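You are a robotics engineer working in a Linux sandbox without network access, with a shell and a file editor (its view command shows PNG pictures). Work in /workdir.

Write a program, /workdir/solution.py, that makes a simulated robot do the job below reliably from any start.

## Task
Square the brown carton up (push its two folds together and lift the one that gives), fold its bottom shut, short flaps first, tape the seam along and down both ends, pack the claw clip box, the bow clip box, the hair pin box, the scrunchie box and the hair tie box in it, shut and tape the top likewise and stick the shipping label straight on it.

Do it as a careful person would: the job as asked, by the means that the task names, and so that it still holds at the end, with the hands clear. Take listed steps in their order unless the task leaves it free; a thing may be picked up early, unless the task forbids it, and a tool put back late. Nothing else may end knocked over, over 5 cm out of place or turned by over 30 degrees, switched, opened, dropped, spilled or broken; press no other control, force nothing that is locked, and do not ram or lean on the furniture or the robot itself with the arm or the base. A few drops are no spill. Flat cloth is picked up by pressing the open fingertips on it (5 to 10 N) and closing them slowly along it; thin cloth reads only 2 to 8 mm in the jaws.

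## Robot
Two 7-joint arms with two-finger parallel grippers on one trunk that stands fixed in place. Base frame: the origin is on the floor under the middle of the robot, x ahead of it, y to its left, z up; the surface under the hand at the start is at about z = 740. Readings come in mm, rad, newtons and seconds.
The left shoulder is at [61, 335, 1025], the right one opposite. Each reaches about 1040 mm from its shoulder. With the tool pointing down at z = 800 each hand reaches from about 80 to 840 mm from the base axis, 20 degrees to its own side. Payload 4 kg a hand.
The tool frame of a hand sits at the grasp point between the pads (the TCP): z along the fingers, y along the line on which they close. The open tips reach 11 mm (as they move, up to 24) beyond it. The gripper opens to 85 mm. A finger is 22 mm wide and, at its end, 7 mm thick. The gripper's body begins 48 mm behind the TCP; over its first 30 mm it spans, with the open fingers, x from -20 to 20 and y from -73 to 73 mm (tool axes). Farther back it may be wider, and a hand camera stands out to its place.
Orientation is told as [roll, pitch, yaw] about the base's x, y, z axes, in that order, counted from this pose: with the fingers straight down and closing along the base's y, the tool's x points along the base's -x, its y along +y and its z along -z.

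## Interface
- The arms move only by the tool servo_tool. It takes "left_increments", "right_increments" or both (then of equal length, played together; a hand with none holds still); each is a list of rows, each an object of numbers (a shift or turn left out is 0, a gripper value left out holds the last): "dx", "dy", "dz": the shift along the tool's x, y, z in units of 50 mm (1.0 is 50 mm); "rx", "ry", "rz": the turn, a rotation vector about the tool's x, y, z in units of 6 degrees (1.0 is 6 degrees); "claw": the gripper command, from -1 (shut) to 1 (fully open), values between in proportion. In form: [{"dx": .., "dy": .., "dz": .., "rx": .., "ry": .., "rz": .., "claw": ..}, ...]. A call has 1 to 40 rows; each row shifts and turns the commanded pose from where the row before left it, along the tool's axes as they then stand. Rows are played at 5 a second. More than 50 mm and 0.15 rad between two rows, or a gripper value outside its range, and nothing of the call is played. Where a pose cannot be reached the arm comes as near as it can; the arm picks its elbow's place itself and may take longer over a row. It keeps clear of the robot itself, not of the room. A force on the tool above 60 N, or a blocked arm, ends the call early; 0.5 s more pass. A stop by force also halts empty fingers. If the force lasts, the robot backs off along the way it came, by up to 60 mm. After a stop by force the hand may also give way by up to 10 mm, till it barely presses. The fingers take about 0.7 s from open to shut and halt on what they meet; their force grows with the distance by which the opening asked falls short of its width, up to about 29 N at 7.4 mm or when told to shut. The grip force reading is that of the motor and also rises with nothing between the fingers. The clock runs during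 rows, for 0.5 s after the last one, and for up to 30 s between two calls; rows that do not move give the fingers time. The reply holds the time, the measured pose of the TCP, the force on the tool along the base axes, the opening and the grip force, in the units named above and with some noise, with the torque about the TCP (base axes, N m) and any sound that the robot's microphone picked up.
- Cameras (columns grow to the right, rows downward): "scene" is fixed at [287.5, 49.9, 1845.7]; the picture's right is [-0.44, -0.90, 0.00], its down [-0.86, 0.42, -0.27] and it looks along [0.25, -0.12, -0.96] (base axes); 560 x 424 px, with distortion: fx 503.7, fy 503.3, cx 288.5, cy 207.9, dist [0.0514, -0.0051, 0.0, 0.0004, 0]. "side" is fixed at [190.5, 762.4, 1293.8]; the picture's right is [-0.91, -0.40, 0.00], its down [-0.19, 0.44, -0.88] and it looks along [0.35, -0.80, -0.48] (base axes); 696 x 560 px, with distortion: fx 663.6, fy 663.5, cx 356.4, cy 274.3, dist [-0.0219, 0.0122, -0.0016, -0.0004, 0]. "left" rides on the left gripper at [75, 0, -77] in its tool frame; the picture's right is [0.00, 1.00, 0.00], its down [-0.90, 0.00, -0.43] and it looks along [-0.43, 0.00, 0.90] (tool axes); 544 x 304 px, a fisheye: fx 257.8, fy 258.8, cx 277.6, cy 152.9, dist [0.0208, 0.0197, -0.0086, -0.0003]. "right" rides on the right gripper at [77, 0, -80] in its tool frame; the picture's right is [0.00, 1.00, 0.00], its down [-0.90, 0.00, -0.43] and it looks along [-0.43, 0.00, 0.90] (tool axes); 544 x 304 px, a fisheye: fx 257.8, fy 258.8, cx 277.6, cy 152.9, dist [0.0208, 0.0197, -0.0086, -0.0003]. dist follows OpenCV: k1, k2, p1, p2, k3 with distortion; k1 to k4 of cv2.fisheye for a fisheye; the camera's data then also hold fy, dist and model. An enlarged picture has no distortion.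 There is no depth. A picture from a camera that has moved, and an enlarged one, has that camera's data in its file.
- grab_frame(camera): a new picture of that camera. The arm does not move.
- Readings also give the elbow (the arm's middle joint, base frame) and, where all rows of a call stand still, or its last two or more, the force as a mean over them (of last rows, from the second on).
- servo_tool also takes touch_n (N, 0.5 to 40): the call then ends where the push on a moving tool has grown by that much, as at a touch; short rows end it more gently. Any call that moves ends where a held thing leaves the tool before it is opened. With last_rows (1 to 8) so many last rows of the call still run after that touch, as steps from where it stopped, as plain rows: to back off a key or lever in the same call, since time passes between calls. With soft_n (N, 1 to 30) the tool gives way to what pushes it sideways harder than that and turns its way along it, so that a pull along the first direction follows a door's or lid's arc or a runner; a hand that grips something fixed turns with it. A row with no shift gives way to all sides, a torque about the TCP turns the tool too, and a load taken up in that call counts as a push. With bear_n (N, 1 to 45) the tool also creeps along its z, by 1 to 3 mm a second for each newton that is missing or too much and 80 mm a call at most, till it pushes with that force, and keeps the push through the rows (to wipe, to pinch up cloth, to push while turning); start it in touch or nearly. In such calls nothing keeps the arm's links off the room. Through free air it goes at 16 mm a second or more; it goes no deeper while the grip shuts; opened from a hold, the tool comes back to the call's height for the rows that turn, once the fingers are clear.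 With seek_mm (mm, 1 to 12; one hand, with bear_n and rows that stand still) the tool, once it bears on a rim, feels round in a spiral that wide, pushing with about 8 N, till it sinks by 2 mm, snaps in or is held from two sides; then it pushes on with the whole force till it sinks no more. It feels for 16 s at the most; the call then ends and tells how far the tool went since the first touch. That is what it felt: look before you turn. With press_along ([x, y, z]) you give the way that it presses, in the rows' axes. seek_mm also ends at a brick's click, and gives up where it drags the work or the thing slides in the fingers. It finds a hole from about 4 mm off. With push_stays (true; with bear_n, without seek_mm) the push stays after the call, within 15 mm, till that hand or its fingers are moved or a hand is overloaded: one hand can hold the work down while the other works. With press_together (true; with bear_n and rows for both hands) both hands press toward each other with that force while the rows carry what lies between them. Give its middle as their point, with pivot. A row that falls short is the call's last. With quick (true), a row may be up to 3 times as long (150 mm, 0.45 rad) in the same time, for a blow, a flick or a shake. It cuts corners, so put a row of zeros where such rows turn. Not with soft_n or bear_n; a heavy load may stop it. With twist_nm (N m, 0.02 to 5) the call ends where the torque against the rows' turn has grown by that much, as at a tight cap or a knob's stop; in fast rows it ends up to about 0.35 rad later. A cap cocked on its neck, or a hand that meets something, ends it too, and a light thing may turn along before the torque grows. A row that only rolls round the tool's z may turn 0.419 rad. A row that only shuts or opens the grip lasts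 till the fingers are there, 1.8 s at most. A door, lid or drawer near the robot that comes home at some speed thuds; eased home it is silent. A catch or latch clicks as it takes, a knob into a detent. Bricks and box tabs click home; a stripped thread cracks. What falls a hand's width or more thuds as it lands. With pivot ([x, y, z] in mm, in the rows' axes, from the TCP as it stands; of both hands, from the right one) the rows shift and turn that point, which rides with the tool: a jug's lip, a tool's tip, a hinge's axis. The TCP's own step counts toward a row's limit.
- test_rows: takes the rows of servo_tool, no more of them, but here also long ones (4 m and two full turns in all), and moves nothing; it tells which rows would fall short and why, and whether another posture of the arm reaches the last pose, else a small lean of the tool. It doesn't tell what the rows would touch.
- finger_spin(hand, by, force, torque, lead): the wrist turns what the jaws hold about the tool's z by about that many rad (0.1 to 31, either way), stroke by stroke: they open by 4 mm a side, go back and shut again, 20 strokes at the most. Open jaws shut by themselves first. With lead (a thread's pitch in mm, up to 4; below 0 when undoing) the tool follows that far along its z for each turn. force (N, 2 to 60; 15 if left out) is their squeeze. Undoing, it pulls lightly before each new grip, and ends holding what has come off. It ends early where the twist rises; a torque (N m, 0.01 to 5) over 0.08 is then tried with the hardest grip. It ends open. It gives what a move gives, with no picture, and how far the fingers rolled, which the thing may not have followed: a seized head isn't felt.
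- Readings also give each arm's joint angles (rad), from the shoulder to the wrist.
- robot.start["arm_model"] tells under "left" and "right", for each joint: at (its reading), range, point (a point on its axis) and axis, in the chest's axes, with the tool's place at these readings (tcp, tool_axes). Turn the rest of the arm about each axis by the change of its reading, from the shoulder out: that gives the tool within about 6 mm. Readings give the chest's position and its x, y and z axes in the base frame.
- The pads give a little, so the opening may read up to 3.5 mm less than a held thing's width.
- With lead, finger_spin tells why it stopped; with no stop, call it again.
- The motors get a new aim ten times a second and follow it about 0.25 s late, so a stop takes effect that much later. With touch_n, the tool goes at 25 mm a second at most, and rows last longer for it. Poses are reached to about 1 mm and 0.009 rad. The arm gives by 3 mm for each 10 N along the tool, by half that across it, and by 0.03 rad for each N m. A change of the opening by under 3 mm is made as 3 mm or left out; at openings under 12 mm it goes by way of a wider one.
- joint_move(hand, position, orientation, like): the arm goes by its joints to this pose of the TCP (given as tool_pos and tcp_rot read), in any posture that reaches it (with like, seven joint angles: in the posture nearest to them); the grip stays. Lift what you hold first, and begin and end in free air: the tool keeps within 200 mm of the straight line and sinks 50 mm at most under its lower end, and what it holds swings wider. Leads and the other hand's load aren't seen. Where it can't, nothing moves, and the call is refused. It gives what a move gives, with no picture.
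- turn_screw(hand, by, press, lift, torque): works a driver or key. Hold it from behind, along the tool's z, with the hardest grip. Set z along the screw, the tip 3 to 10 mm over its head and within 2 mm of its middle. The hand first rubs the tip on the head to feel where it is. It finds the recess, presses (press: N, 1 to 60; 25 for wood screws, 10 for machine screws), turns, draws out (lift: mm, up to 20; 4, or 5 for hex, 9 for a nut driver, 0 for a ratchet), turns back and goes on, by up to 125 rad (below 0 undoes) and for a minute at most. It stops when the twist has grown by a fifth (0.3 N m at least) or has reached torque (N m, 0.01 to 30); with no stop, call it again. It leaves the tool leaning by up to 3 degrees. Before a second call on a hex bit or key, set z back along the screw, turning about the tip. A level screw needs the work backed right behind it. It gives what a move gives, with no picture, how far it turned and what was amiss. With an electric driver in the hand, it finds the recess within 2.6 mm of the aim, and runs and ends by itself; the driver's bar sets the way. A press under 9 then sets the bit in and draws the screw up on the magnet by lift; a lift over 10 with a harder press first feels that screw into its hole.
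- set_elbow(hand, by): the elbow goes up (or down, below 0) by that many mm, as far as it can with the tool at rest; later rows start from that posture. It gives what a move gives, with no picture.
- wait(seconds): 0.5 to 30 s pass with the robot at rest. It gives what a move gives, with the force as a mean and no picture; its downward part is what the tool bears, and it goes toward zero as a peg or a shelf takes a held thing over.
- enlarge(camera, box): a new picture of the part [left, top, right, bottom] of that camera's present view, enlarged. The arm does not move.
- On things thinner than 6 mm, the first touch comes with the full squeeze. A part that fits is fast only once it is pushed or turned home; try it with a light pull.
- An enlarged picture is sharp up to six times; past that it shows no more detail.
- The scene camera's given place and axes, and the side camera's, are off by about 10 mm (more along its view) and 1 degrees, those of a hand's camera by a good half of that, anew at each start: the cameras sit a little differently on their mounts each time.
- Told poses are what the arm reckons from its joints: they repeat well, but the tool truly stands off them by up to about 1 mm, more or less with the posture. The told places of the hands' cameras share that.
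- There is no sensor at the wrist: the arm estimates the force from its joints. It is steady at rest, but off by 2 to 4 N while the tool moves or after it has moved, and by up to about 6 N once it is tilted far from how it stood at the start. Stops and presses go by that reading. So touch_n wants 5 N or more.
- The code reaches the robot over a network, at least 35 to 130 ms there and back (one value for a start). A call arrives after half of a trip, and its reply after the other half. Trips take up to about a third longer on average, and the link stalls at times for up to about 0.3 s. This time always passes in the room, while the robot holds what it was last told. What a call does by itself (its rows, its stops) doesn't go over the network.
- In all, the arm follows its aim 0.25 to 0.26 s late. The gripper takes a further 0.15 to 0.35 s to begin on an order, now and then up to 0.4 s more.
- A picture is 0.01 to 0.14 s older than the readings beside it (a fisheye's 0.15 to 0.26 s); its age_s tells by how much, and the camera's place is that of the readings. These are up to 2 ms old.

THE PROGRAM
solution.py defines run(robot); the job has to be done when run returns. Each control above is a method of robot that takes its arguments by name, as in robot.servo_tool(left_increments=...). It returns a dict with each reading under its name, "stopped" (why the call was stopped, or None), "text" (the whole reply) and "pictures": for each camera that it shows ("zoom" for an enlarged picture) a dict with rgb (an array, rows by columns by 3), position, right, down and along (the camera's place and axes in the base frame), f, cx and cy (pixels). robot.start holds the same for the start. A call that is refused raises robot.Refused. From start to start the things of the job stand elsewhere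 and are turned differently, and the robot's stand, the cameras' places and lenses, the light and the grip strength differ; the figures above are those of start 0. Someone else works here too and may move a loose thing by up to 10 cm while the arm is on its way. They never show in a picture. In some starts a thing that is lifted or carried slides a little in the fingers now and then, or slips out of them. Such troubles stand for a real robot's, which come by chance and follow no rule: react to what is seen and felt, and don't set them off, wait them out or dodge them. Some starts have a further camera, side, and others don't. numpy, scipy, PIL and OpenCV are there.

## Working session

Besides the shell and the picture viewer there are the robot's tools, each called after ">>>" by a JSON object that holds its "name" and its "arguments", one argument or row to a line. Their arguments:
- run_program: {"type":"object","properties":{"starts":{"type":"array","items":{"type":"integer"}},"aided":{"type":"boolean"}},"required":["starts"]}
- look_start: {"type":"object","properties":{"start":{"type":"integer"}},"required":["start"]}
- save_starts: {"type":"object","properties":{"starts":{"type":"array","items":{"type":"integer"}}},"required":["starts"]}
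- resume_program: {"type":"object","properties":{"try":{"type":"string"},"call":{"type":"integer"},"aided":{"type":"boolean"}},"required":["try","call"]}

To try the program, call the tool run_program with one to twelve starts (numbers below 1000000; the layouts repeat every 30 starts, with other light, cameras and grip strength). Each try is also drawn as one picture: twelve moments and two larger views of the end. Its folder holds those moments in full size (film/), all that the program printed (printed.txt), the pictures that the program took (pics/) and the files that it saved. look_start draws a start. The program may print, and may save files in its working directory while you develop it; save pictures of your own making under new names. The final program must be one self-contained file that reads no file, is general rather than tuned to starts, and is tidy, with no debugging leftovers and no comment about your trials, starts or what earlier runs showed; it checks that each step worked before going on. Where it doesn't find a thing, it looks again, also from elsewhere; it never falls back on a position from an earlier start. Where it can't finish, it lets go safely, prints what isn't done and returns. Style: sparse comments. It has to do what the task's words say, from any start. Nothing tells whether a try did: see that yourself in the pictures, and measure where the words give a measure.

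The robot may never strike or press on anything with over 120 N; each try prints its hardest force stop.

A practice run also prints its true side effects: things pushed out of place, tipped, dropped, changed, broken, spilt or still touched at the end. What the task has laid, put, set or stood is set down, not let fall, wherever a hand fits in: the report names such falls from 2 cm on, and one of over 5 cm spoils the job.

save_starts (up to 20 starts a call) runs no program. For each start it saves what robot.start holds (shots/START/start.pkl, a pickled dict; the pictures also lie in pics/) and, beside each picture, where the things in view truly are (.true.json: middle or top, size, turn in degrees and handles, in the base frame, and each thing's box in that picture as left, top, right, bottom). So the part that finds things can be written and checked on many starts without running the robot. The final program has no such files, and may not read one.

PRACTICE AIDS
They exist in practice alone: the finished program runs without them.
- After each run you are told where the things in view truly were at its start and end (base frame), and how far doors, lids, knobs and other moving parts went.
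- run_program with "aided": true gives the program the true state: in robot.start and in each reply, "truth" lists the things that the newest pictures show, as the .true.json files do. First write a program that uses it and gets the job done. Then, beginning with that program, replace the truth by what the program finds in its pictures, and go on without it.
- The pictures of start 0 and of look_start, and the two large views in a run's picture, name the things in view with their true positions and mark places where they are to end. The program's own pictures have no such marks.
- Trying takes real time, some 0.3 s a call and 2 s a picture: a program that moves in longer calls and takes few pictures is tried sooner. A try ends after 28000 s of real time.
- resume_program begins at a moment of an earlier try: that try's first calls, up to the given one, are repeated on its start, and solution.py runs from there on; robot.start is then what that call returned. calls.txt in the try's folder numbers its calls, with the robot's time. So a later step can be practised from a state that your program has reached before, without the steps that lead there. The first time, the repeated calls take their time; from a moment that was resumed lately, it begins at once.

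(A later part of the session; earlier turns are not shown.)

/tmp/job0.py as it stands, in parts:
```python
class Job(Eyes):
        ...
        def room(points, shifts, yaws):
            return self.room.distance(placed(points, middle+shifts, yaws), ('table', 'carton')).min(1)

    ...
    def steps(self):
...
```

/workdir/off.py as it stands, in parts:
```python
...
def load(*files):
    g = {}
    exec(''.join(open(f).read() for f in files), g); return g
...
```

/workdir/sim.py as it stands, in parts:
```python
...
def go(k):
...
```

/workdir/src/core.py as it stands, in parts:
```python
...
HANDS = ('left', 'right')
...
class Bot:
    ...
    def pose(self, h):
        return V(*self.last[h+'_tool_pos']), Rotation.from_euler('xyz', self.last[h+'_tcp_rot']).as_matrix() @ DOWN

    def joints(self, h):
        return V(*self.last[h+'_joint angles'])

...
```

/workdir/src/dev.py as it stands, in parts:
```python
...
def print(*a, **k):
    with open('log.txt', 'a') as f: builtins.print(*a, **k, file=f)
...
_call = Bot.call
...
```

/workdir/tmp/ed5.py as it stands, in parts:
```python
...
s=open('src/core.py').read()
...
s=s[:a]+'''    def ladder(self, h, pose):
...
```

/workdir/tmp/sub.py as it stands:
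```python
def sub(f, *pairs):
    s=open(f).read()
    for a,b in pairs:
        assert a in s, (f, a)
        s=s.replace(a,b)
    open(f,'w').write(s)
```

```bash
cd /workdir && cat sim.py; cat src/see_sim.py; cat src/explain.py; cat build.py; cat src/dev.py; cat src/cam.py
```

```text
"""Kinematic dry run of the job on the 30 layouts: python3 sim.py [layouts]"""
import sys, os; os.environ['OMP_NUM_THREADS'] = '1'
from off import *
import numpy as np, io, contextlib, traceback
A = pickle.load(open('/workdir/tmp/layouts.pkl', 'rb'))
def go(k):
    open('/tmp/job%d.py' % k, 'w').write(open('src/job.py').read().replace('span() < flat-4', 'True'))
    G = load('src/core.py', 'src/geo.py', 'src/vision.py', 'src/shapes.py', 'src/see.py', 'src/see_sim.py', '/tmp/job%d.py' % k, 'src/explain.py'); globals().update(G)
    G.update(TRUTH=A[k], LAYOUT=A[k]['edges'], REAL=False, SAG=int(os.environ.get('SAG', 0)))
    log = []; where = ['']
    class Sim(Fake):
        def __init__(s):
            super().__init__(k); s.arm = {h: Arm(s.start, h) for h in HANDS}; s.q = {h: V(*s.start[h+'_joint angles']) for h in HANDS}
            b = Bot(s); s.cmd = dict(b.aim); s.gaps = dict(left=85, right=85); s.n = 0; s.jumps = 0
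        def reply(s, text=''):
            s.n += 1; r = dict(text=text+'\nheard: rip snap', stopped=None, pictures=dict(left=0, right=0))
            for h in HANDS:
                p, R = s.cmd[h]; r.update({h+'_tool_pos': p, h+'_tcp_rot': Rotation.from_matrix(R @ DOWN.T).as_euler('xyz'), h+'_joint angles': s.q[h], h+'_finger_gap': s.gaps[h], h+'_wrist_force': Z*0})
            return r
        def servo_tool(s, **a):
            for h in HANDS:
                for row in a.get(h+'_increments', ()):
                    p, R = s.cmd[h]; d = V(row['dx'], row['dy'], row['dz'])*50; w = V(row['rx'], row['ry'], row['rz'])*6*DEG
                    assert norm(d) < 50 and norm(w) < .15
                    s.cmd[h] = p+R @ d, R @ Rotation.from_rotvec(w).as_matrix(); Q, miss = s.arm[h].solve(s.q[h][None], s.cmd[h], 3); s.q[h] = Q[0]
                    if 'claw' in row: s.gaps[h] = (row['claw']+1)*42.5+3 if row['claw'] > -1 else 22
                    if miss[0] > .006:
                        if not any(l[0] == 'MISS' and l[1] == where[0].split('/')[-1] for l in log): log.append(('MISS', where[0].split('/')[-1], h[0]))
                        continue
                    B, r = s.arm[h].balls(Q); m = min((J.room.distance(B[0, :5])-r[:5]).min(), (J.room.distance(B[0, 5:7], ('carton',))-r[5:7]).min())
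                    o = HANDS[h == 'left']; B2, r2 = s.arm[o].balls(s.q[o][None]); dd = norm(B[0][:, None]-B2[0])-r[:, None]-r2; dd[7:, 7:] += 25
                    if dd.min() < -5:
                        old = [l for l in log if l[0] == 'ARMS' and l[1] == where[0].split('/')[-1]]
                        if not old or old[0][2] > dd.min():
                            for l in old: log.remove(l)
                            log.append(('ARMS', where[0].split('/')[-1], int(dd.min()), h[0], *np.unravel_index(dd.argmin(), dd.shape), [f.lineno for f in traceback.extract_stack() if f.name == 'stick_label'], s.cmd['left'][0].astype(int), s.cmd['right'][0].astype(int)))
                    if m < -3 and not any(l[0] == 'HIT' and l[1] == where[0].split('/')[-1] for l in log): log.append(('HIT', where[0].split('/')[-1], h[0], int(m)))
            return s.reply()
        def joint_move(s, hand, position, orientation, like):
            s.q[hand] = V(*like); s.cmd[hand] = V(*position), Rotation.from_euler('xyz', orientation).as_matrix() @ DOWN; s.jumps += 1; return s.reply()
        def set_elbow(s, hand, by):
            arm = s.arm[hand]; q = s.q[hand][None]
            for _ in range(25):
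                c = [arm.solve(q+d*V(0, 0, .05, 0, 0, 0, 0), s.cmd[hand], 3) for d in (1, -1)]
                c = [x[0] for x in c if x[1][0] < 1e-3]+[q]; q = max(c, key=lambda Q: arm.balls(Q)[0][0, 1, 2])
            s.q[hand] = q[0]; return s.reply()
        def wait(s, seconds): return s.reply()
        def grab_frame(s, camera): return s.reply()
    st = Bot.stage
    def stage(self, h, *a, **kw):
        where[0] = '/'.join(f.name for f in traceback.extract_stack()[:-1] if f.name not in ('attempt', 'work', 'go', '<module>', 'worker', 'mapstar', 'stage', 'stage_both', '<listcomp>') and f.filename == '<string>')+str(self.roll)
        why = lambda: explain(self, h, a[0], a[2] if len(a) > 2 else ('carton',), kw.get('alone', len(a) > 3 and a[3]))
        w = where[0]
        try: m = st(self, h, *a, **kw)
        except Failed:
            if sum(f.name == 'stage' for f in traceback.extract_stack()) > 1: raise
            log.append(('/'.join(w.split('/')[-2:]), h[0], 'X', why())); Q, m = self.postures(h, a[0], ('carton',), True)
            self.jump(h, a[0][0], Q[m.argmax()]); return 0
        if m < int(os.environ.get('LIM', 8)): log.append((w.split('/')[-1], h[0], int(m), why()))
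        return m
    Bot.stage = stage
    def attempt(self, step, *args, times=1): return step(*args)
    Job.attempt = attempt
    s = Sim(); J = Job(s); end = 'ok'
    try: [step[1](*step[2:]) for step in J.steps()]
    except Failed as e: end = 'FAIL %s' % e
    return '%2d %s calls %d jumps %d spot %s %s' % (k, end, s.n, s.jumps, str(J.work_place()[0][:2])+' %.0f' % bearing(J.work_place()[1]), ' '.join(':'.join(map(str, l)) for l in log))
if __name__ == '__main__':
    from multiprocessing import Pool
    with Pool(2) as p:
        for r in p.imap(go, list(map(int, sys.argv[1:])) or range(30)): print(r, flush=True)

def fit_gun(views, pose, *a): return pose, 1
def fit_box(views, name, pose, *a): return pose, 1
def fit_label(views, pose): return pose, 1
def fit_carton(views, *a): return a, 1
def stands_out(*a): return V(1, 1)
def wood_tint(v): return 0
def fit_mount(v): c = TRUTH['brown carton']; return np.r_[(V(*c['centre'])+75*heading(c['yaw']))[:2], c['yaw'], np.zeros(6)], 1
def largest(v, z, name): return 0, V(*TRUTH['brown carton' if name == 'card' else name]['centre'])
def table_corners(v): return V(LAYOUT[0], LAYOUT[1], 0), 0
def find_leaflet(v): l = TRUTH['carton leaflet']; R = turn(Z, l['yaw']); return (at_height(l['centre'], TABLE)-96*R[:, 1], R), 1
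def find_tray(v): t = TRUTH['white order tray']; return at_height(t['centre'], 0), t['yaw']
def search_label(v): l = TRUTH['shipping label']; yield (V(*l['centre']), turn(Z, l['yaw']+90)), 1
def search_gun(v): g = TRUTH['blue tape gun']; G = turn(Z, g['yaw']); yield (at_height(g['handles'][0], GUN_AXIS)+G @ V(235, -30, 0), G), 1
def search_box(v, name, f): b = TRUTH[name]; yield (V(*b['centre']), turn(Z, b['yaw'])), 1
def search_carton(v, place, axis, rolls, shear, flaps): yield (place, axis, rolls[0], shear, flaps), 1
class NoView:
    def settle(s, *a): pass
    def within(s, *a): return s
class Eyes(Eyes):
    asked = ()
    def view(self, h): v = NoView(); v.pose = self.pose(h); return v
    def is_packed(self, name):
        self.see_carton('right'); self.asked += (name,); return self.asked.count(name) > 1

def explain(b, h, route, touch=('carton',), alone=False):
    Q, m = b.postures(h, route, touch, alone); q = Q[m.argmax()][None]; arm = b.arm[h]; worst = (1e9,)
    P = dense({h: route[0]}, {h: route}, 50, 10)[h]
    for k, pose in enumerate(P):
        q, miss = arm.solve(q, pose, 3); j = np.minimum(q-arm.low, arm.high-q)[0]*250; B, r = arm.balls(q); B = B[0]
        c = [(j.min(), 'j%d' % (j.argmin()+1)), (100-miss[0]*2e4, 'miss')]
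        for n in list(b.room.boxes)+['table', 'wall']:
            rm = Room(); rm.boxes = {n: b.room.boxes[n]} if n in b.room.boxes else {}; rm.wall = b.room.wall if n == 'wall' else -1e4
            d = rm.distance(B, () if n == 'table' else ('table',))-r; d[7] = 1e3; d[8:] += 15
            if n == 'table' or n.split()[0] in touch: d[8:] = 1e3
            if n.split()[0] in touch: d[5:] = 1e3
            c.append((d.min(), '%s/ball%d' % (n, d.argmin())))
        if len(b.room.balls): c.append((min((norm(B[:7]-x[:3])-x[3]-r[:7]).min() for x in b.room.balls), 'space/ball%d' % np.min([norm(B[:7]-x[:3])-x[3]-r[:7] for x in b.room.balls], 0).argmin()))
        c.append((b.clearance(h, q, touch, alone)[0]+.1, 'self'))
        w = min(c)
        if w[0] < worst[0]-.1 and worst[0] > -15: worst = (w[0], w[1], '%d/%d' % (k, len(P)))
    return '[%.0f %s @%s]' % worst
"""python3 build.py [truth|real|final] [KEY=VALUE ...] [resume=RUN:STEP]"""
import sys, glob, pickle, re, py_compile
mode = sys.argv[1]
files = dict(real='core cam dev geo vision shapes see job dev2', final='core geo vision shapes see job')[mode].split()
s = ''.join(open(f'/workdir/src/{f}.py').read() for f in files)
for a in sys.argv[2:]:
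    k, v = a.split('=', 1)
    if k == 'resume':
        r, n = v.split(':'); d = glob.glob(f'/workdir/runs/{r}*')[0]; t, blob = pickle.load(open(d+'/states.pkl', 'rb'))[int(n)]
        s += f'RESUME = {blob!r}\nFIRST = {n}\n'; print(d, 't', t)
        print(''.join([l for l in open(d+'/calls.txt') if any(abs(float(x)-t) < .11 for x in re.findall(r'\d+\.\d+', l)[:1])][-3:]))
    elif k == 'add': s += open(v).read()
    else: s += f'{k} = {v}\n'
open('/workdir/solution.py', 'w').write(s); py_compile.compile('/workdir/solution.py', doraise=True)

import pickle, time
np.set_printoptions(precision=1, suppress=True, linewidth=200)
TRUTH = {}; SEEN = []; TROUBLES = []; LASTPIC = [0]
import builtins
def print(*a, **k):
    with open('log.txt', 'a') as f: builtins.print(*a, **k, file=f)
    if re.match(r'\w+: ', str(a[0])): TROUBLES.append(a[0])
    if str(a[0]).startswith(('Not done', 'RESULT', 'The ')): builtins.print(*a, **k)
_call = Bot.call
def _dev_call(self, name, **a):
    r = _call(self, name, **a)
    if name == 'grab_frame': LASTPIC[0] = r['pictures'][a['camera']]
    for t in r.get('truth', []): TRUTH[t['name']] = t
    SEEN[:] = [t['name'] for t in r.get('truth', [])]
    if name == "set_elbow": print("    set_elbow")
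    if r.get('stopped') and ('left the tool' not in r['stopped'] or 'thud' in r['text']): print('    STOP', r['stopped'][:80], 't=%.0f' % r['t'], r['left_wrist_force'], r['right_wrist_force'])
    return r
Bot.call = _dev_call
_stage = Bot.stage
def _dev_stage(self, h, poses, *a, **k):
    m = _stage(self, h, poses, *a, **k)
    if m < 10: print("    stage", h, "margin %.0f" % m)
    return m
Bot.stage = _dev_stage
def save(name, p):
    cv2.imwrite(name+'.png', p['rgb'][:, :, ::-1]); pickle.dump(p, open(name+'.pkl', 'wb'))
def snap(b, cam, name):
    p = b.call('grab_frame', camera=cam)['pictures'][cam]; save(name, p); return p
def zoom_at(b, cam, P, rad, name):
    c = b.call('grab_frame', camera=cam)['pictures'][cam]; uv = project(c, P); r = rad/norm(P-c['position'])*c['f']; H, W = c['rgb'].shape[:2]
    box = [max(0, uv[0]-r), max(0, uv[1]-r*H/W), min(W, uv[0]+r), min(H, uv[1]+r*H/W)]
    try: save(name, b.call('enlarge', camera=cam, box=[int(v) for v in box])['pictures']['zoom'])
    except b.robot.Refused: save(name, c)
def state(b, tag='', look=True):
    if look: b.call('grab_frame', camera='scene')
    s = tag+' t=%.0f' % b.last['t']
    for h in HANDS: s += ' %s%s' % (h[0], str(np.round(b.force(h)).astype(int).tolist()).replace(' ', ''))
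    s += ' '+' '.join(''.join(w[0] for w in n.split()[2:])+'=%.0f' % t['now'] for n, t in sorted(TRUTH.items()) if 'now' in t and n in SEEN and abs(t['now']) > .9)
    if 'brown carton' in SEEN:
        c = TRUTH['brown carton']; s += ' | c%s y%.0f t%.0f' % (str([int(v) for v in c['centre']]).replace(' ', ''), c['yaw'], c['tilt'])
    print(s)


def project(c, P):
    d = np.asarray(P, float)-c['position']
    x, y, z = d @ c['right'], d @ c['down'], d @ c['along']
    k = c.get('dist')
    if c.get('model') == 'fisheye':
        r = np.hypot(x, y)+1e-9
        t = np.arctan2(r, z)
        m = t*(1+k[0]*t**2+k[1]*t**4+k[2]*t**6+k[3]*t**8)/r
        x, y = x*m, y*m
    else:
        x, y = x/z, y/z
        if k is not None:
            r2 = x*x+y*y
            m = 1+k[0]*r2+k[1]*r2**2+k[4]*r2**3
            x, y = x*m+2*k[2]*x*y+k[3]*(r2+2*x*x), y*m+k[2]*(r2+2*y*y)+2*k[3]*x*y
    return np.stack([c['f']*x+c['cx'], c.get('fy', c['f'])*y+c['cy']], -1)


def rays(c, uv):
    uv = np.asarray(uv, float)
    K = np.array([[c['f'], 0, c['cx']], [0, c.get('fy', c['f']), c['cy']], [0, 0, 1]])
    undistort = cv2.fisheye.undistortPoints if c.get('model') == 'fisheye' else cv2.undistortPoints
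    n = undistort(uv.reshape(-1, 1, 2), K, np.asarray(c.get('dist', np.zeros(5)), float)).reshape(-1, 2)
    return unit(n[:, :1]*c['right']+n[:, 1:]*c['down']+c['along']).reshape(uv.shape[:-1]+(3,))


def on_plane(c, uv, z):
    d = rays(c, uv)
    return c['position']+d*((z-c['position'][2])/d[..., 2])[..., None]
```

```bash
cd /workdir && awk '/^#5/,/^#6/' runs/061_start70/log.txt | cut -c1-220 | head -60; echo ------; awk '/^#5/,/^#6/' runs/061_start71/log.txt | cut -c1-260 | head -40
```

```text
#5 tape the bottom t=428
    see_carton @34 roll 90 [491,-72] yaw -136 shear 89 flaps [90,90,48,49] err [1,0] -0.0 true 89 [96,87,48,49] [98]
    see_gun @35 [391,225,769] up [0,0,10] err [-1,0,0] 0.6 tilt 0 [98]
    confirm tape gun [0,-1,0] 0.96
take_gun t=460 l[1,1,-4] r[1,0,1] bbf=49 fbf=48 lbf=96 lw=89 | c[437,-17,861] y-136 t90
    confirm carton [-1,-3,0] 0.97
hold_seam t=493 l[1,0,-2] r[0,-2,10] bbf=90 bw=91 fbf=89 lbf=96 lw=89 rbf=90 | c[437,-17,861] y-136 t90
    see_grip @38 36.3 [-190.9   30.     7.6] gap 22.1 true 37.8 190.4 5.6 []
run_tape t=556 l[3,-1,-3] r[-2,-2,1] bbf=90 bw=91 fbf=90 lbf=96 lw=89 rbf=90 rw=89 | c[437,-16,861] y-136 t90
put_gun_back t=585 l[0,1,1] r[0,-3,1] bbf=90 fbf=90 lbf=96 lw=89 | c[437,-16,861] y-136 t90
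    see_gun @39 [393,226,769] up [0,0,10] err [0,0,0] 1.0 tilt 0 [98]
    see_carton @40 roll 90 [491,-71] yaw -136 shear 89 flaps [90,90,90,90] err [1,1] 0.1 true 89 [96,90,90,90] [96]
    seam_is_taped @40+3 True [96]
#6 stand it upright t=606
------
#5 tape the bottom t=509
    see_carton @37 roll 90 [532,6] yaw -134 shear 88 flaps [90,90,49,51] err [1,0] 0.7 true 88 [88,96,49,51] [98]
    see_gun @38 [521,316,769] up [0,0,10] err [-1,-2,0] 0.6 tilt 0 [98]
    confirm tape gun [1,0,0] 0.97
take_gun t=537 l[0,1,-5] r[-1,0,1] bbf=51 fbf=49 ftf=1 lbf=88 lw=88 | c[478,62,861] y-135 t90
    stage right margin -5
    confirm carton [0,0,0] 0.97
hold_seam t=569 l[0,0,-2] r[-2,2,10] bbf=87 bw=92 fbf=87 lbf=90 lw=88 rbf=96 | c[478,62,861] y-135 t90
    see_grip @41 38.8 [-197.3   30.     8. ] gap 22.0 true 40.5 195.8 6.6 []
run_tape t=580 l[-2,-1,-2] r[0,3,10] bbf=88 bw=92 fbf=88 lbf=90 lw=88 rbf=96 | c[479,62,861] y-134 t90
tape_seam: left hand out of reach, approached as far as the arm can: row 28 (row 28: the arm would meet the other arm; short by 3.0 mm and 0.0 rad)
    see_carton @42 roll 90 [536,6] yaw -133 shear 90 flaps [90,90,90,90] err [1,-1] 0.8 true 90 [87,96,51,51] [91]
take_gun t=639 l[-2,2,-1] r[-2,2,0] bbf=51 fbf=51 lbf=87 lw=90 rbf=96 rw=90 | c[479,60,861] y-134 t90
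tape_seam: the tape gun is not plainly seen
put_gun_back t=656 l[-1,1,0] r[-1,3,1] bbf=51 fbf=51 ftf=1 lbf=87 lw=90 rbf=96 | c[479,60,861] y-134 t90
    see_carton @48 roll 90 [536,7] yaw -133 shear 90 flaps [90,90,90,90] err [1,0] 0.8 true 90 [87,96,51,51] [91]
take_gun t=688 l[0,1,0] r[-2,2,0] bbf=51 fbf=51 lbf=87 lw=90 rbf=96 rw=90 | c[479,60,861] y-134 t90
tape_seam: the tape gun is not plainly seen
    see_carton @54 roll 90 [535,5] yaw -133 shear 90 flaps [90,90,90,90] err [0,-2] 0.8 true 90 [87,96,51,51] [91]
take_gun t=719 l[0,2,0] r[-2,2,0] bbf=51 fbf=51 lbf=87 lw=90 rbf=96 rw=90 | c[479,60,861] y-134 t90
tape_seam: the tape gun is not plainly seen
    see_carton @60 roll 90 [536,6] yaw -133 shear 90 flaps [90,90,90,90] err [1,-1] 0.8 true 90 [87,96,51,51] [91]
take_gun t=750 l[-1,1,-1] r[-2,3,0] bbf=51 fbf=51 lbf=87 lw=90 rbf=96 rw=90 | c[479,60,861] y-134 t90
tape_seam: the tape gun is not plainly seen
Not done: tape the bottom, stand it upright, spread the top flaps, pack the claw clip box, pack the bow clip box, pack the hair pin box, pack the scrunchie box, pack the hair tie box, fold the short top flaps, fold the long top flaps, tape the top, stick the l
RESULT 815 s real, 5 troubles: tape_seam: left hand out of reach, approached as far as the arm can: r; tape_seam: the tape gun is not plainly seen; tape_seam: the tape gun is not plainly seen; tape_seam: the tape gun is not plainly seen
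```

```bash
cd /workdir && cat off.py; ls runs/061_start71 | head -30; grep -n "" runs/061_start71/calls.txt | awk -F: '$1>1' | cut -c1-150 | awk '{ if ($0 ~ /5[6-9][0-9]\.|6[0-3][0-9]\./) print }' | head -60
```

```text
import pickle, json, sys, types
def load(*files):
    g = {}
    exec(''.join(open(f).read() for f in files), g); return g
class Fake:
    class Refused(Exception): pass
    def __init__(s, k): s.start = pickle.load(open(f'/workdir/shots/{k}/start.pkl', 'rb'))
def truth(k):
    import glob
    T = {}
    for f in sorted(glob.glob(f'/workdir/shots/{k}/pics/*.true.json')):
        for t in json.load(open(f))['things']: T[t['name']] = t
    return T
calls.txt
data.pkl
film
film.png
log.txt
pics
printed.txt
solution.py
states.pkl
246:246 561.9 s joint_move
247:247 563.1 s servo_tool
248:248 564.3 s wait
249:249 564.4 s grab_frame
250:250 565.4 s servo_tool
251:251 569.3 s servo_tool
252:252 570.4 s wait
253:253 570.5 s grab_frame
254:254 574.1 s servo_tool
255:255 580.3 s servo_tool
256:256 581.9 s wait
257:257 582.6 s servo_tool
258:258 584.2 s wait
259:259 585.0 s servo_tool
260:260 586.5 s wait
261:261 587.3 s servo_tool
262:262 588.7 s servo_tool
263:263 591.7 s servo_tool
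264:264 593.0 s servo_tool
265:265 597.9 s joint_move
266:266 601.1 s joint_move
267:267 607.5 s servo_tool
268:268 608.6 s wait
269:269 608.6 s grab_frame
270:270 609.9 s servo_tool
271:271 616.1 s servo_tool
272:272 617.2 s wait
273:273 617.3 s grab_frame
274:274 622.0 s servo_tool
275:275 623.0 s wait
276:276 623.1 s grab_frame
277:277 625.6 s servo_tool
278:278 626.7 s wait
279:279 626.8 s grab_frame
280:280 631.8 s servo_tool
281:281 632.8 s wait
282:282 632.9 s grab_frame
283:283 637.7 s servo_tool
284:284 638.8 s wait
285:285 638.9 s grab_frame
```

```bash
cd /workdir && for s in 70 73 74 76 77 72; do echo "== $s"; grep -n -v "see_carton\|confirm " runs/061_start$s/log.txt | awk '/#5 /,/#6 /' | cut -c1-200 | head -24; done
```

```text
== 70
32:#5 tape the bottom t=428
34:    see_gun @35 [391,225,769] up [0,0,10] err [-1,0,0] 0.6 tilt 0 [98]
36:take_gun t=460 l[1,1,-4] r[1,0,1] bbf=49 fbf=48 lbf=96 lw=89 | c[437,-17,861] y-136 t90
38:hold_seam t=493 l[1,0,-2] r[0,-2,10] bbf=90 bw=91 fbf=89 lbf=96 lw=89 rbf=90 | c[437,-17,861] y-136 t90
39:    see_grip @38 36.3 [-190.9   30.     7.6] gap 22.1 true 37.8 190.4 5.6 []
40:run_tape t=556 l[3,-1,-3] r[-2,-2,1] bbf=90 bw=91 fbf=90 lbf=96 lw=89 rbf=90 rw=89 | c[437,-16,861] y-136 t90
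41:put_gun_back t=585 l[0,1,1] r[0,-3,1] bbf=90 fbf=90 lbf=96 lw=89 | c[437,-16,861] y-136 t90
42:    see_gun @39 [393,226,769] up [0,0,10] err [0,0,0] 1.0 tilt 0 [98]
44:    seam_is_taped @40+3 True [96]
45:#6 stand it upright t=606
== 73
31:#5 tape the bottom t=414
33:    see_gun @33 [386,270,769] up [0,0,10] err [-2,0,0] 0.0 tilt 0 [99]
35:take_gun t=443 l[-1,1,-3] r[-1,0,-1] fbf=51 ftf=2 lbf=96 lw=88 rbf=88 | c[427,-2,861] y-132 t90
36:run_tape t=453 l[1,2,-4] r[0,2,0] bbf=51 bw=92 fbf=51 lbf=96 rbf=88 | c[427,-2,861] y-132 t90
37:tape_seam: the left arm has no clear way
38:put_gun_back t=477 l[-2,1,-1] r[-1,0,-2] fbf=51 ftf=2 lbf=96 lw=88 rbf=88 | c[427,-2,861] y-132 t90
40:    see_gun @36 [385,268,769] up [0,0,10] err [-2,-1,0] 0.2 tilt 0 [99]
42:take_gun t=517 l[0,1,-4] r[0,1,0] fbf=51 ftf=2 lbf=96 lw=88 rbf=88 | c[427,-2,861] y-132 t90
44:hold_seam t=543 l[-1,2,-4] r[-1,0,8] bbf=90 bw=92 fbf=90 lbf=96 lw=88 rbf=90 | c[427,-3,861] y-132 t90
45:    see_grip @39 37.0 [-192.4   30.     3.9] gap 22.1 true 39.3 192.1 1.5 []
46:run_tape t=606 l[0,3,-3] r[0,0,-2] bbf=90 bw=92 fbf=90 lbf=96 lw=88 rbf=92 rw=88 | c[425,-6,861] y-131 t90
47:put_gun_back t=634 l[0,3,0] r[1,0,-1] fbf=90 lbf=96 lw=88 rbf=92 | c[425,-6,861] y-131 t90
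48:    see_gun @40 [388,267,769] up [0,0,10] err [-2,0,0] 0.0 tilt 0 [99]
50:    seam_is_taped @41+3 True [95]
51:#6 stand it upright t=658
== 74
38:#5 tape the bottom t=476
40:    see_gun @39 [436,278,769] up [0,0,10] err [-2,-3,0] 1.2 tilt 0 [98]
42:take_gun t=503 l[-1,-1,-5] r[0,0,1] bbf=52 fbf=50 ftf=2 lbf=89 lw=87 | c[455,22,861] y-134 t90
43:run_tape t=513 l[-4,-2,0] r[0,-1,0] bbf=52 bw=93 fbf=50 rbf=95 | c[455,22,861] y-134 t90
44:tape_seam: the left arm has no clear way
45:put_gun_back t=538 l[-1,0,-2] r[-2,-1,2] bbf=52 fbf=50 ftf=2 lbf=89 lw=87 | c[455,22,861] y-134 t90
47:    see_gun @42 [435,273,769] up [0,0,10] err [-1,-3,0] 1.0 tilt 0 [99]
49:take_gun t=569 l[0,-1,-6] r[-1,-1,0] bbf=52 fbf=50 ftf=2 lbf=89 lw=87 | c[455,22,861] y-134 t90
50:run_tape t=579 l[-4,-2,-3] r[0,0,0] bbf=52 bw=93 fbf=50 rbf=95 | c[455,22,861] y-134 t90
51:tape_seam: the left arm has no clear way
52:put_gun_back t=600 l[-2,-1,-2] r[-1,0,1] bbf=52 fbf=50 ftf=2 lbf=89 lw=87 | c[455,22,861] y-134 t90
54:    see_gun @45 [430,275,769] up [0,0,10] err [-1,-3,0] 0.8 tilt 0 [99]
56:take_gun t=632 l[-1,-2,-7] r[0,-1,0] bbf=52 fbf=50 ftf=2 lbf=89 lw=87 | c[455,22,861] y-134 t90
57:    stage right margin 9
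59:hold_seam t=664 l[-4,-4,-3] r[-1,0,9] bbf=88 bw=93 fbf=88 lbf=90 lw=87 rbf=95 | c[456,22,861] y-134 t90
60:    see_grip @48 38.4 [-190.1   30.    11.1] gap 22.0 true 39.8 189.4 9.8 []
61:run_tape t=728 l[8,6,15] r[-5,-3,11] bbf=90 bw=92 fbf=90 lbf=90 lw=88 rbf=95 rw=88 | c[450,16,861] y-132 t90
62:tape_seam: the tape was not cut
63:put_gun_back t=761 l[-3,-2,-2] r[0,0,1] bbf=90 fbf=90 lbf=90 lw=88 | c[453,13,861] y-132 t90
65:    see_gun @50 [424,276,769] up [0,0,10] err [-1,0,0] 0.9 tilt 0 [99]
67:take_gun t=796 l[0,-1,-6] r[1,1,1] bbf=90 fbf=90 lbf=90 lw=88 | c[453,13,861] y-132 t90
68:    stage right margin 10
70:hold_seam t=822 l[-3,-3,-4] r[-2,-2,9] bbf=90 bw=92 fbf=90 lbf=90 lw=88 rbf=95 | c[453,14,862] y-132 t90
71:    see_grip @53 49.3 [-204.7   30.     0.5] gap 22.0 true 48.6 205.0 2.6 []
== 76
32:#5 tape the bottom t=446
34:    see_gun @35 [406,285,769] up [0,0,10] err [-1,0,0] 0.7 tilt 0 [99]
36:take_gun t=472 l[-1,0,-5] r[-1,3,3] bbf=51 fbf=50 lbf=89 lw=88 | c[458,53,861] y-138 t90
37:run_tape t=484 l[-1,0,-4] r[-1,1,0] bbf=51 bw=92 fbf=50 lbf=89 lw=88 | c[458,53,861] y-138 t90
38:tape_seam: the left arm has no clear way
39:put_gun_back t=513 l[0,-1,0] r[-2,1,-2] bbf=51 fbf=50 lbf=89 lw=88 | c[458,53,861] y-138 t90
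41:    see_gun @38 [401,283,769] up [0,0,10] err [-1,-1,0] 0.1 tilt 0 [98]
43:take_gun t=546 l[-1,0,-5] r[-1,-1,-1] bbf=51 fbf=50 lbf=89 lw=88 | c[458,53,861] y-138 t90
44:    stage right margin 4
46:hold_seam t=585 l[-1,2,-3] r[-2,0,10] bbf=88 bw=92 fbf=89 lbf=90 lw=88 rbf=96 | c[458,53,861] y-138 t90
47:    see_grip @41 37.3 [-190.5   30.     4.1] gap 22.1 true 38.8 190.7 2.4 []
48:run_tape t=648 l[0,0,-5] r[0,2,0] bbf=90 bw=92 fbf=90 lbf=90 lw=88 rbf=96 rw=88 | c[453,47,861] y-135 t90
49:put_gun_back t=670 l[0,-1,0] r[0,1,1] bbf=90 fbf=90 lbf=90 lw=88 | c[453,47,861] y-135 t90
50:    see_gun @42 [401,284,769] up [0,0,10] err [-1,0,0] 1.0 tilt 0 [99]
52:    seam_is_taped @43+3 True [96]
53:#6 stand it upright t=693
== 77
30:#5 tape the bottom t=405
32:    see_gun @33 [405,210,769] up [0,0,10] err [-1,-2,0] 0.8 tilt 0 [99]
34:take_gun t=431 l[-1,0,-4] r[-1,0,0] bbf=52 fbf=52 ftf=1 lbf=89 lw=88 | c[440,1,861] y-131 t90
35:run_tape t=446 l[2,3,-5] r[0,1,1] bbf=52 bw=92 fbf=52 rbf=96 | c[440,1,861] y-131 t90
36:tape_seam: the left arm has no clear way
37:put_gun_back t=472 l[0,0,-1] r[0,1,2] bbf=52 fbf=52 ftf=1 lbf=89 lw=88 | c[440,1,861] y-131 t90
39:    see_gun @36 [403,207,769] up [0,0,10] err [-1,-2,0] 1.0 tilt 0 [99]
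41:take_gun t=504 l[1,2,-5] r[0,0,2] bbf=52 fbf=52 ftf=1 lbf=89 lw=88 | c[440,1,861] y-131 t90
43:hold_seam t=540 l[0,2,-4] r[0,0,9] bbf=89 bw=92 fbf=89 lbf=90 lw=88 rbf=96 | c[440,1,861] y-131 t90
44:    see_grip @39 30.3 [-190.4   30.    17.3] gap 22.0 true 37.2 190.0 7.7 []
45:run_tape t=556 l[0,2,3] r[0,2,7] bbf=90 bw=92 fbf=90 lbf=92 lw=88 rbf=96 | c[441,1,861] y-131 t90
46:tape_seam: the tape did not take
47:    STOP stopped (right hand): the arm was blocked; the commanded pose is now the measure t=570 [-0.7, 0.1, -5.5] [2.0, 1.2, 2.2]
48:    set_elbow
49:    stage right margin -4
50:put_gun_back t=614 l[1,1,0] r[-1,-1,0] fbf=53 lbf=89 ltf=1 lw=87 rbf=96 | c[494,-66,861] y-124 t90
51:    set_elbow
52:tape_seam: the left arm has no clear way
53:    STOP stopped (left hand): the force on the tool passed its limit at 66 N (the reading t=660 [-9.8, 3.3, -0.8] [0.3, 1.3, 2.3]
54:tape_seam: stopped (left hand): the force on the tool passed its limit at 66 N (the readings are from after the stop); the commanded pose is now the measured one
55:tape_seam: the left arm has no clear way
56:Not done: tape the bottom, stand it upright, spread the top flaps, pack the claw clip box, pack the bow clip box, pack the hair pin box, pack the scrunchie box, pack the hair tie box, fold the shor
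57:RESULT 815 s real, 5 troubles: tape_seam: the left arm has no clear way; tape_seam: the tape did not take; tape_seam: the left arm has no clear way; tape_seam: stopped (left hand): the force on the
== 72
34:#5 tape the bottom t=469
36:    see_gun @36 [439,182,769] up [0,0,10] err [-1,0,0] 0.3 tilt 0 [99]
38:take_gun t=499 l[-1,1,-3] r[0,0,-1] bbf=49 fbf=48 lbf=96 lw=89 rbf=87 | c[420,-90,861] y-120 t90
39:    stage right margin -1
41:hold_seam t=526 l[-3,4,-4] r[0,1,10] bbf=88 bw=91 fbf=88 lbf=96 lw=89 rbf=90 | c[420,-90,861] y-120 t90
42:    see_grip @39 35.2 [-191.2   30.    10.4] gap 22.0 true 37.9 190.6 6.4 []
43:run_tape t=590 l[4,14,8] r[0,-4,9] bbf=90 bw=91 fbf=90 lbf=96 lw=89 rbf=90 rw=89 | c[415,-102,861] y-116 t90
44:tape_seam: the tape was not cut
45:put_gun_back t=628 l[0,0,-1] r[0,-1,-2] fbf=90 lbf=96 lw=90 rbf=90 rw=90 | c[417,-104,861] y-116 t90
47:    see_gun @41 [430,174,769] up [0,0,10] err [-1,1,0] 0.5 tilt 0 [98]
49:take_gun t=665 l[-1,1,-5] r[0,-1,-2] fbf=90 lbf=96 lw=90 rbf=90 rw=90 | c[417,-104,861] y-116 t90
50:    stage right margin -13
52:hold_seam t=687 l[-2,3,-5] r[1,-3,11] bbf=90 btf=1 bw=90 fbf=90 lbf=96 lw=90 | c[417,-104,861] y-116 t90
53:    see_grip @44 26.3 [-200.6   30.     5.8] gap 22.0 true 35.5 197.4 -4.8 []
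54:run_tape t=691 l[-2,5,-5] r[2,-2,11] bbf=90 bw=90 fbf=90 lbf=96 lw=90 rbf=90 | c[418,-104,861] y-116 t90
55:tape_seam: left hand out of reach, approached as far as the arm can: row 7 (row 7: the arm would meet the other arm; short by 8.0 mm and 0.017 rad)
58:turn_carton t=773 l[-2,4,-2] r[-1,2,0] bbf=90 bw=90 fbf=90 lbf=96 lw=90 rbf=90 rw=90 | c[423,-81,861] y-120 t90
60:take_gun t=812 l[1,2,0] r[-1,-1,0] bbf=90 bw=90 fbf=90 lbf=96 lw=90 rbf=90 rw=90 | c[423,-81,861] y-120 t90
61:tape_seam: the tape gun is not plainly seen
62:put_gun_back t=830 l[-3,4,1] r[-2,-2,1] fbf=90 lbf=96 lw=90 rbf=90 rw=90 | c[423,-81,861] y-120 t90
64:take_gun t=864 l[-4,1,-1] r[1,0,0] bbf=90 fbf=90 lbf=96 lw=90 rbf=90 rw=90 | c[423,-81,861] y-120 t90
65:tape_seam: the tape gun is not plainly seen
67:take_gun t=900 l[-2,2,0] r[0,0,0] bbf=90 fbf=90 lbf=96 lw=90 rbf=90 rw=90 | c[423,-81,861] y-120 t90
68:tape_seam: the tape gun is not plainly seen
```

```bash
cd /workdir && cat > tmp/e.py <<'EOF'
from sub import sub
sub('sim.py', "def go(k):\n", "def go(k):\n    S = None\n    if isinstance(k, str):\n        import glob\n        r, n = k.split(':'); d = glob.glob(f'/workdir/runs/{r}*')[0]; S = pickle.loads(pickle.load(open(d+'/states.pkl', 'rb'))[int(n)][1]); k = int(d.split('start')[1]) % 30\n")
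sub('sim.py', "    try: [step[1](*step[2:]) for step in J.steps()]\n",
 "    steps = J.steps()\n    if S:\n        J.__dict__.update(S['job']); J.room.__dict__.update(S['room']); steps = J.steps()[int(n):int(n)+int(os.environ.get('N', 1))]; J.random = np.random.default_rng(int(os.environ.get('SEED', 0)))\n"
 "        for h in HANDS: J.arm[h].__dict__.update(S['arm'][h]); s.arm[h].__dict__.update(S['arm'][h]); s.q[h] = J.joints(h); s.cmd[h] = J.aim[h]\n"
 "    if os.environ.get('HOOK'): G.update(J=J, S=s); exec(open(os.environ['HOOK']).read(), G)\n"
 "    try: [step[1](*step[2:]) for step in steps]\n")
sub('sim.py', "list(map(int, sys.argv[1:])) or range(30)", "[a if ':' in a else int(a) for a in sys.argv[1:]] or range(30)")
EOF
cat tmp/sub.py; cd tmp && cd .. && python3 tmp/e.py && time python3 sim.py 061_start73:5 061_start74:5 061_start76:5 061_start77:5 061_start71:5 061_start72:5
```

```text
def sub(f, *pairs):
    s=open(f).read()
    for a,b in pairs:
        assert a in s, (f, a)
        s=s.replace(a,b)
    open(f,'w').write(s)Traceback (most recent call last):
  File "/workdir/tmp/e.py", line 2, in <module>
    sub('sim.py', "def go(k):\n", "def go(k):\n    S = None\n    if isinstance(k, str):\n        import glob\n        r, n = k.split(':'); d = glob.glob(f'/workdir/runs/{r}*')[0]; S = pickle.loads(pickle.load(open(d+'/states.pkl', 'rb'))[int(n)][1]); k = int(d.split('start')[1]) % 30\n")
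    ~~~^^^^^^^^^^^^^^^^^^^^^^^^^^^^^^^^^^^^^^^^^^^^^^^^^^^^^^^^^^^^^^^^^^^^^^^^^^^^^^^^^^^^^^^^^^^^^^^^^^^^^^^^^^^^^^^^^^^^^^^^^^^^^^^^^^^^^^^^^^^^^^^^^^^^^^^^^^^^^^^^^^^^^^^^^^^^^^^^^^^^^^^^^^^^^^^^^^^^^^^^^^^^^^^^^^^^^^^^^^^^^^^^^^^^^^^^^^^^^^^^^^^^^^^^^^^^^^^^^^^^^^^^^^^^^^^^^^^^^^^^^
  File "/workdir/tmp/sub.py", line 3, in sub
    for a,b in pairs:
        ^^^
ValueError: too many values to unpack (expected 2)
```

```bash
cd /workdir && cat > tmp/sub.py <<'EOF'
def sub(f, *pairs):
    if isinstance(pairs[0], str): pairs = list(zip(pairs[::2], pairs[1::2]))
    s=open(f).read()
    for a,b in pairs:
        assert a in s, (f, a)
        s=s.replace(a,b)
    open(f,'w').write(s)
EOF
python3 tmp/e.py && time python3 sim.py 061_start73:5 061_start74:5 061_start76:5 061_start77:5 061_start71:5 061_start72:5
```

```text
13 ok calls 47 jumps 2 spot [480. -40.] 48 
14 ok calls 45 jumps 2 spot [500. -30.] 44 
16 ok calls 47 jumps 3 spot [500. -10.] 40 hold_seam90:r:3:[4 space/ball3 @2/7]
17 ok calls 47 jumps 3 spot [490. -50.] 48 
11 ok calls 48 jumps 4 spot [520.  10.] 44 hold_seam90:r:-4:[-5 space/ball3 @2/7]
12 ok calls 47 jumps 2 spot [ 490. -120.] 60 hold_seam90:r:-5:[6 space/ball0 @2/7]
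real	0m20.502s
user	0m32.:00s
sys	0m0.881s
```

```bash
cd /workdir && for seed in 1 2 3; do SEED=$seed LIM=20 python3 sim.py 061_start73:5 061_start74:5 061_start76:5 061_start77:5; done; awk '$2>440 && $2<480' runs/061_start73/calls.txt | head -30
```

```text
13 ok calls 47 jumps 2 spot [480. -40.] 48 hold_seam90:r:14:[16 space/ball3 @2/7]
14 ok calls 45 jumps 2 spot [500. -30.] 44 hold_seam90:r:9:[10 space/ball3 @2/7]
16 ok calls 47 jumps 3 spot [500. -10.] 40 hold_seam90:r:3:[4 space/ball3 @2/7]
17 ok calls 47 jumps 3 spot [490. -50.] 48 hold_seam90:r:13:[13 space/ball3 @2/7]
13 ok calls 47 jumps 2 spot [480. -40.] 48 hold_seam90:r:14:[17 space/ball3 @2/7]
14 ok calls 45 jumps 2 spot [500. -30.] 44 hold_seam90:r:9:[10 space/ball3 @2/7]
16 ok calls 45 jumps 2 spot [500. -10.] 40 hold_seam90:r:3:[4 space/ball3 @2/7]
17 ok calls 47 jumps 3 spot [490. -50.] 48 hold_seam90:r:12:[13 space/ball3 @3/7]
13 ok calls 47 jumps 2 spot [480. -40.] 48 hold_seam90:r:14:[16 space/ball3 @3/7]
14 ok calls 45 jumps 2 spot [500. -30.] 44 hold_seam90:r:9:[10 space/ball2 @2/7]
16 ok calls 45 jumps 2 spot [500. -10.] 40 hold_seam90:r:3:[4 space/ball3 @2/7]
17 ok calls 45 jumps 2 spot [490. -50.] 48 hold_seam90:r:13:[13 space/ball3 @2/7]
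203 442.6 s servo_tool
204 443.4 s servo_tool
205 449.0 s joint_move
206 452.9 s joint_move
207 455.7 s wait
208 456.8 s servo_tool
209 457.6 s servo_tool
210 463.2 s servo_tool
211 465.4 s servo_tool
212 470.0 s servo_tool
213 473.2 s servo_tool
214 474.6 s servo_tool
215 477.0 s servo_tool
216 478.9 s servo_tool
```

```bash
cd /workdir && cat > tmp/e.py <<'EOF'
from sub import sub
sub('src/dev.py', "    r = _call(self, name, **a)\n", "    try: r = _call(self, name, **a)\n    except Failed as e: print('    REFUSED', name, a.get('hand'), str(e)[:230], np.round(a.get('position', 0)), np.round(a.get('like', 0), 2), 'from', np.round(self.pose(a.get('hand', 'left'))[0]), self.joints(a.get('hand', 'left'))); raise\n    if name == 'joint_move' and np.abs(self.joints(a['hand'])-a['like']).max() > .25: print('    OTHER POSTURE', a['hand'], self.joints(a['hand']), np.round(a['like'], 2))\n")
EOF
python3 tmp/e.py && python3 build.py real resume=061_start73:5 LAST=6
```

```text
/workdir/runs/061_start73 t 414.2
185 414.2 s wait
```

>>> {"name": "resume_program", "arguments": {
  "try": "061_start73",
  "call": 185,
  "aided": true
}}

```text
start 73: the program ran to its end; ended at 658 s after 136 calls; force stops 0; side effects: none; picture: runs/062_start73/film.png
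truly, at the start (base frame, mm): brown carton middle [440.0, 16.0, 742.0], turned -98.0 degrees; claw clip box middle [645.0, -408.0, 761.0], turned -163.0 degrees; brown carton inside top [401.0, 21.0, 818.0], turned -98.0 degrees; bow clip box middle [550.0, -431.0, 757.0], turned -168.0 degrees; hair pin box middle [632.0, -341.0, 754.0], turned -167.0 degrees; scrunchie box middle [518.0, -331.0, 761.0], turned -161.0 degrees; hair tie box middle [614.0, -280.0, 758.0], turned -164.0 degrees; shipping label middle [477.0, 453.0, 815.0], turned -103.0 degrees; brown carton left top flap middle [523.0, 34.0, 748.0], turned to 0.0 degrees (shut 90.0, open 0.0); brown carton front top flap middle [523.0, 4.0, 742.0], turned to 0.0 degrees (shut 90.0, open 0.0); brown carton left wall middle [444.0, 46.0, 748.0], turned to 2.0 degrees (shut 90.0, open 0.0); blue tape gun middle [483.0, 262.0, 769.0], turned -15.0 degrees; carton leaflet middle [776.0, 54.0, 873.0], turned -86.0 degrees; white order tray middle [582.0, -356.0, 747.0], turned -165.0 degrees; brown carton left bottom flap middle [365.0, 57.0, 748.0], turned to 0.0 degrees (shut 90.0, open 0.0); brown carton front bottom flap middle [357.0, 28.0, 742.0], turned to 0.0 degrees (shut 90.0, open 0.0)
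truly, at the end (base frame, mm): brown carton middle [424.0, -6.0, 861.0], turned -130.0 degrees; claw clip box middle [645.0, -408.0, 761.0], turned -163.0 degrees; brown carton inside top [482.0, -55.0, 901.0], turned -130.0 degrees; bow clip box middle [550.0, -431.0, 757.0], turned -168.0 degrees; hair pin box middle [632.0, -341.0, 754.0], turned -167.0 degrees; scrunchie box middle [518.0, -331.0, 761.0], turned -161.0 degrees; hair tie box middle [614.0, -280.0, 758.0], turned -164.0 degrees; shipping label middle [477.0, 453.0, 815.0], turned -103.0 degrees; brown carton right bottom flap middle [438.0, -110.0, 903.0], turned to 90.0 degrees (shut 90.0, open 0.0); brown carton right wall middle [412.0, -139.0, 861.0], turned to 88.5 degrees (shut 90.0, open 0.0); brown carton back bottom flap middle [510.0, -83.0, 907.0], turned to 90.3 degrees (shut 90.0, open 0.0); brown carton front bottom flap middle [453.0, -31.0, 907.0], turned to 90.3 degrees (shut 90.0, open 0.0); brown carton back wall middle [539.0, -108.0, 861.0], turned to 91.5 degrees (shut 90.0, open 0.0); brown carton right top flap middle [412.0, -139.0, 782.0], turned to -0.0 degrees (shut 90.0, open 0.0); brown carton left bottom flap middle [525.0, -4.0, 899.0], turned to 96.2 degrees (shut 90.0, open 0.0); brown carton back top flap middle [539.0, -108.0, 778.0], turned to 0.4 degrees (shut 90.0, open 0.0)
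truly, parts that move: brown carton left top flap turns from 90 (shut) to 0 (open) degrees: 0 at the start, 0 to 0 on the way, -0 at the end; brown carton front top flap turns from 90 (shut) to 0 (open) degrees: 0 at the start, 0 to 1.5 on the way, 0.7 at the end; brown carton left wall turns from 90 (shut) to 0 (open) degrees: 2 at the start, 2 to 91.5 on the way, 88.5 at the end; brown carton left bottom flap turns from 90 (shut) to 0 (open) degrees: 0 at the start, 0 to 158.5 on the way, 96.2 at the end; brown carton front bottom flap turns from 90 (shut) to 0 (open) degrees: 0 at the start, 0 to 90.4 on the way, 90.3 at the end; brown carton back top flap turns from 90 (shut) to 0 (open) degrees: 0 at the start, 0 to 0.4 on the way, 0.4 at the end; brown carton right wall turns from 90 (shut) to 0 (open) degrees: 2 at the start, 2 to 131.3 on the way, 88.5 at the end; brown carton right top flap turns from 90 (shut) to 0 (open) degrees: -0 at the start, -0 to -0 on the way, -0 at the end
RESULT 366 s real, 1 troubles: tape_seam: the left arm has no clear way
```

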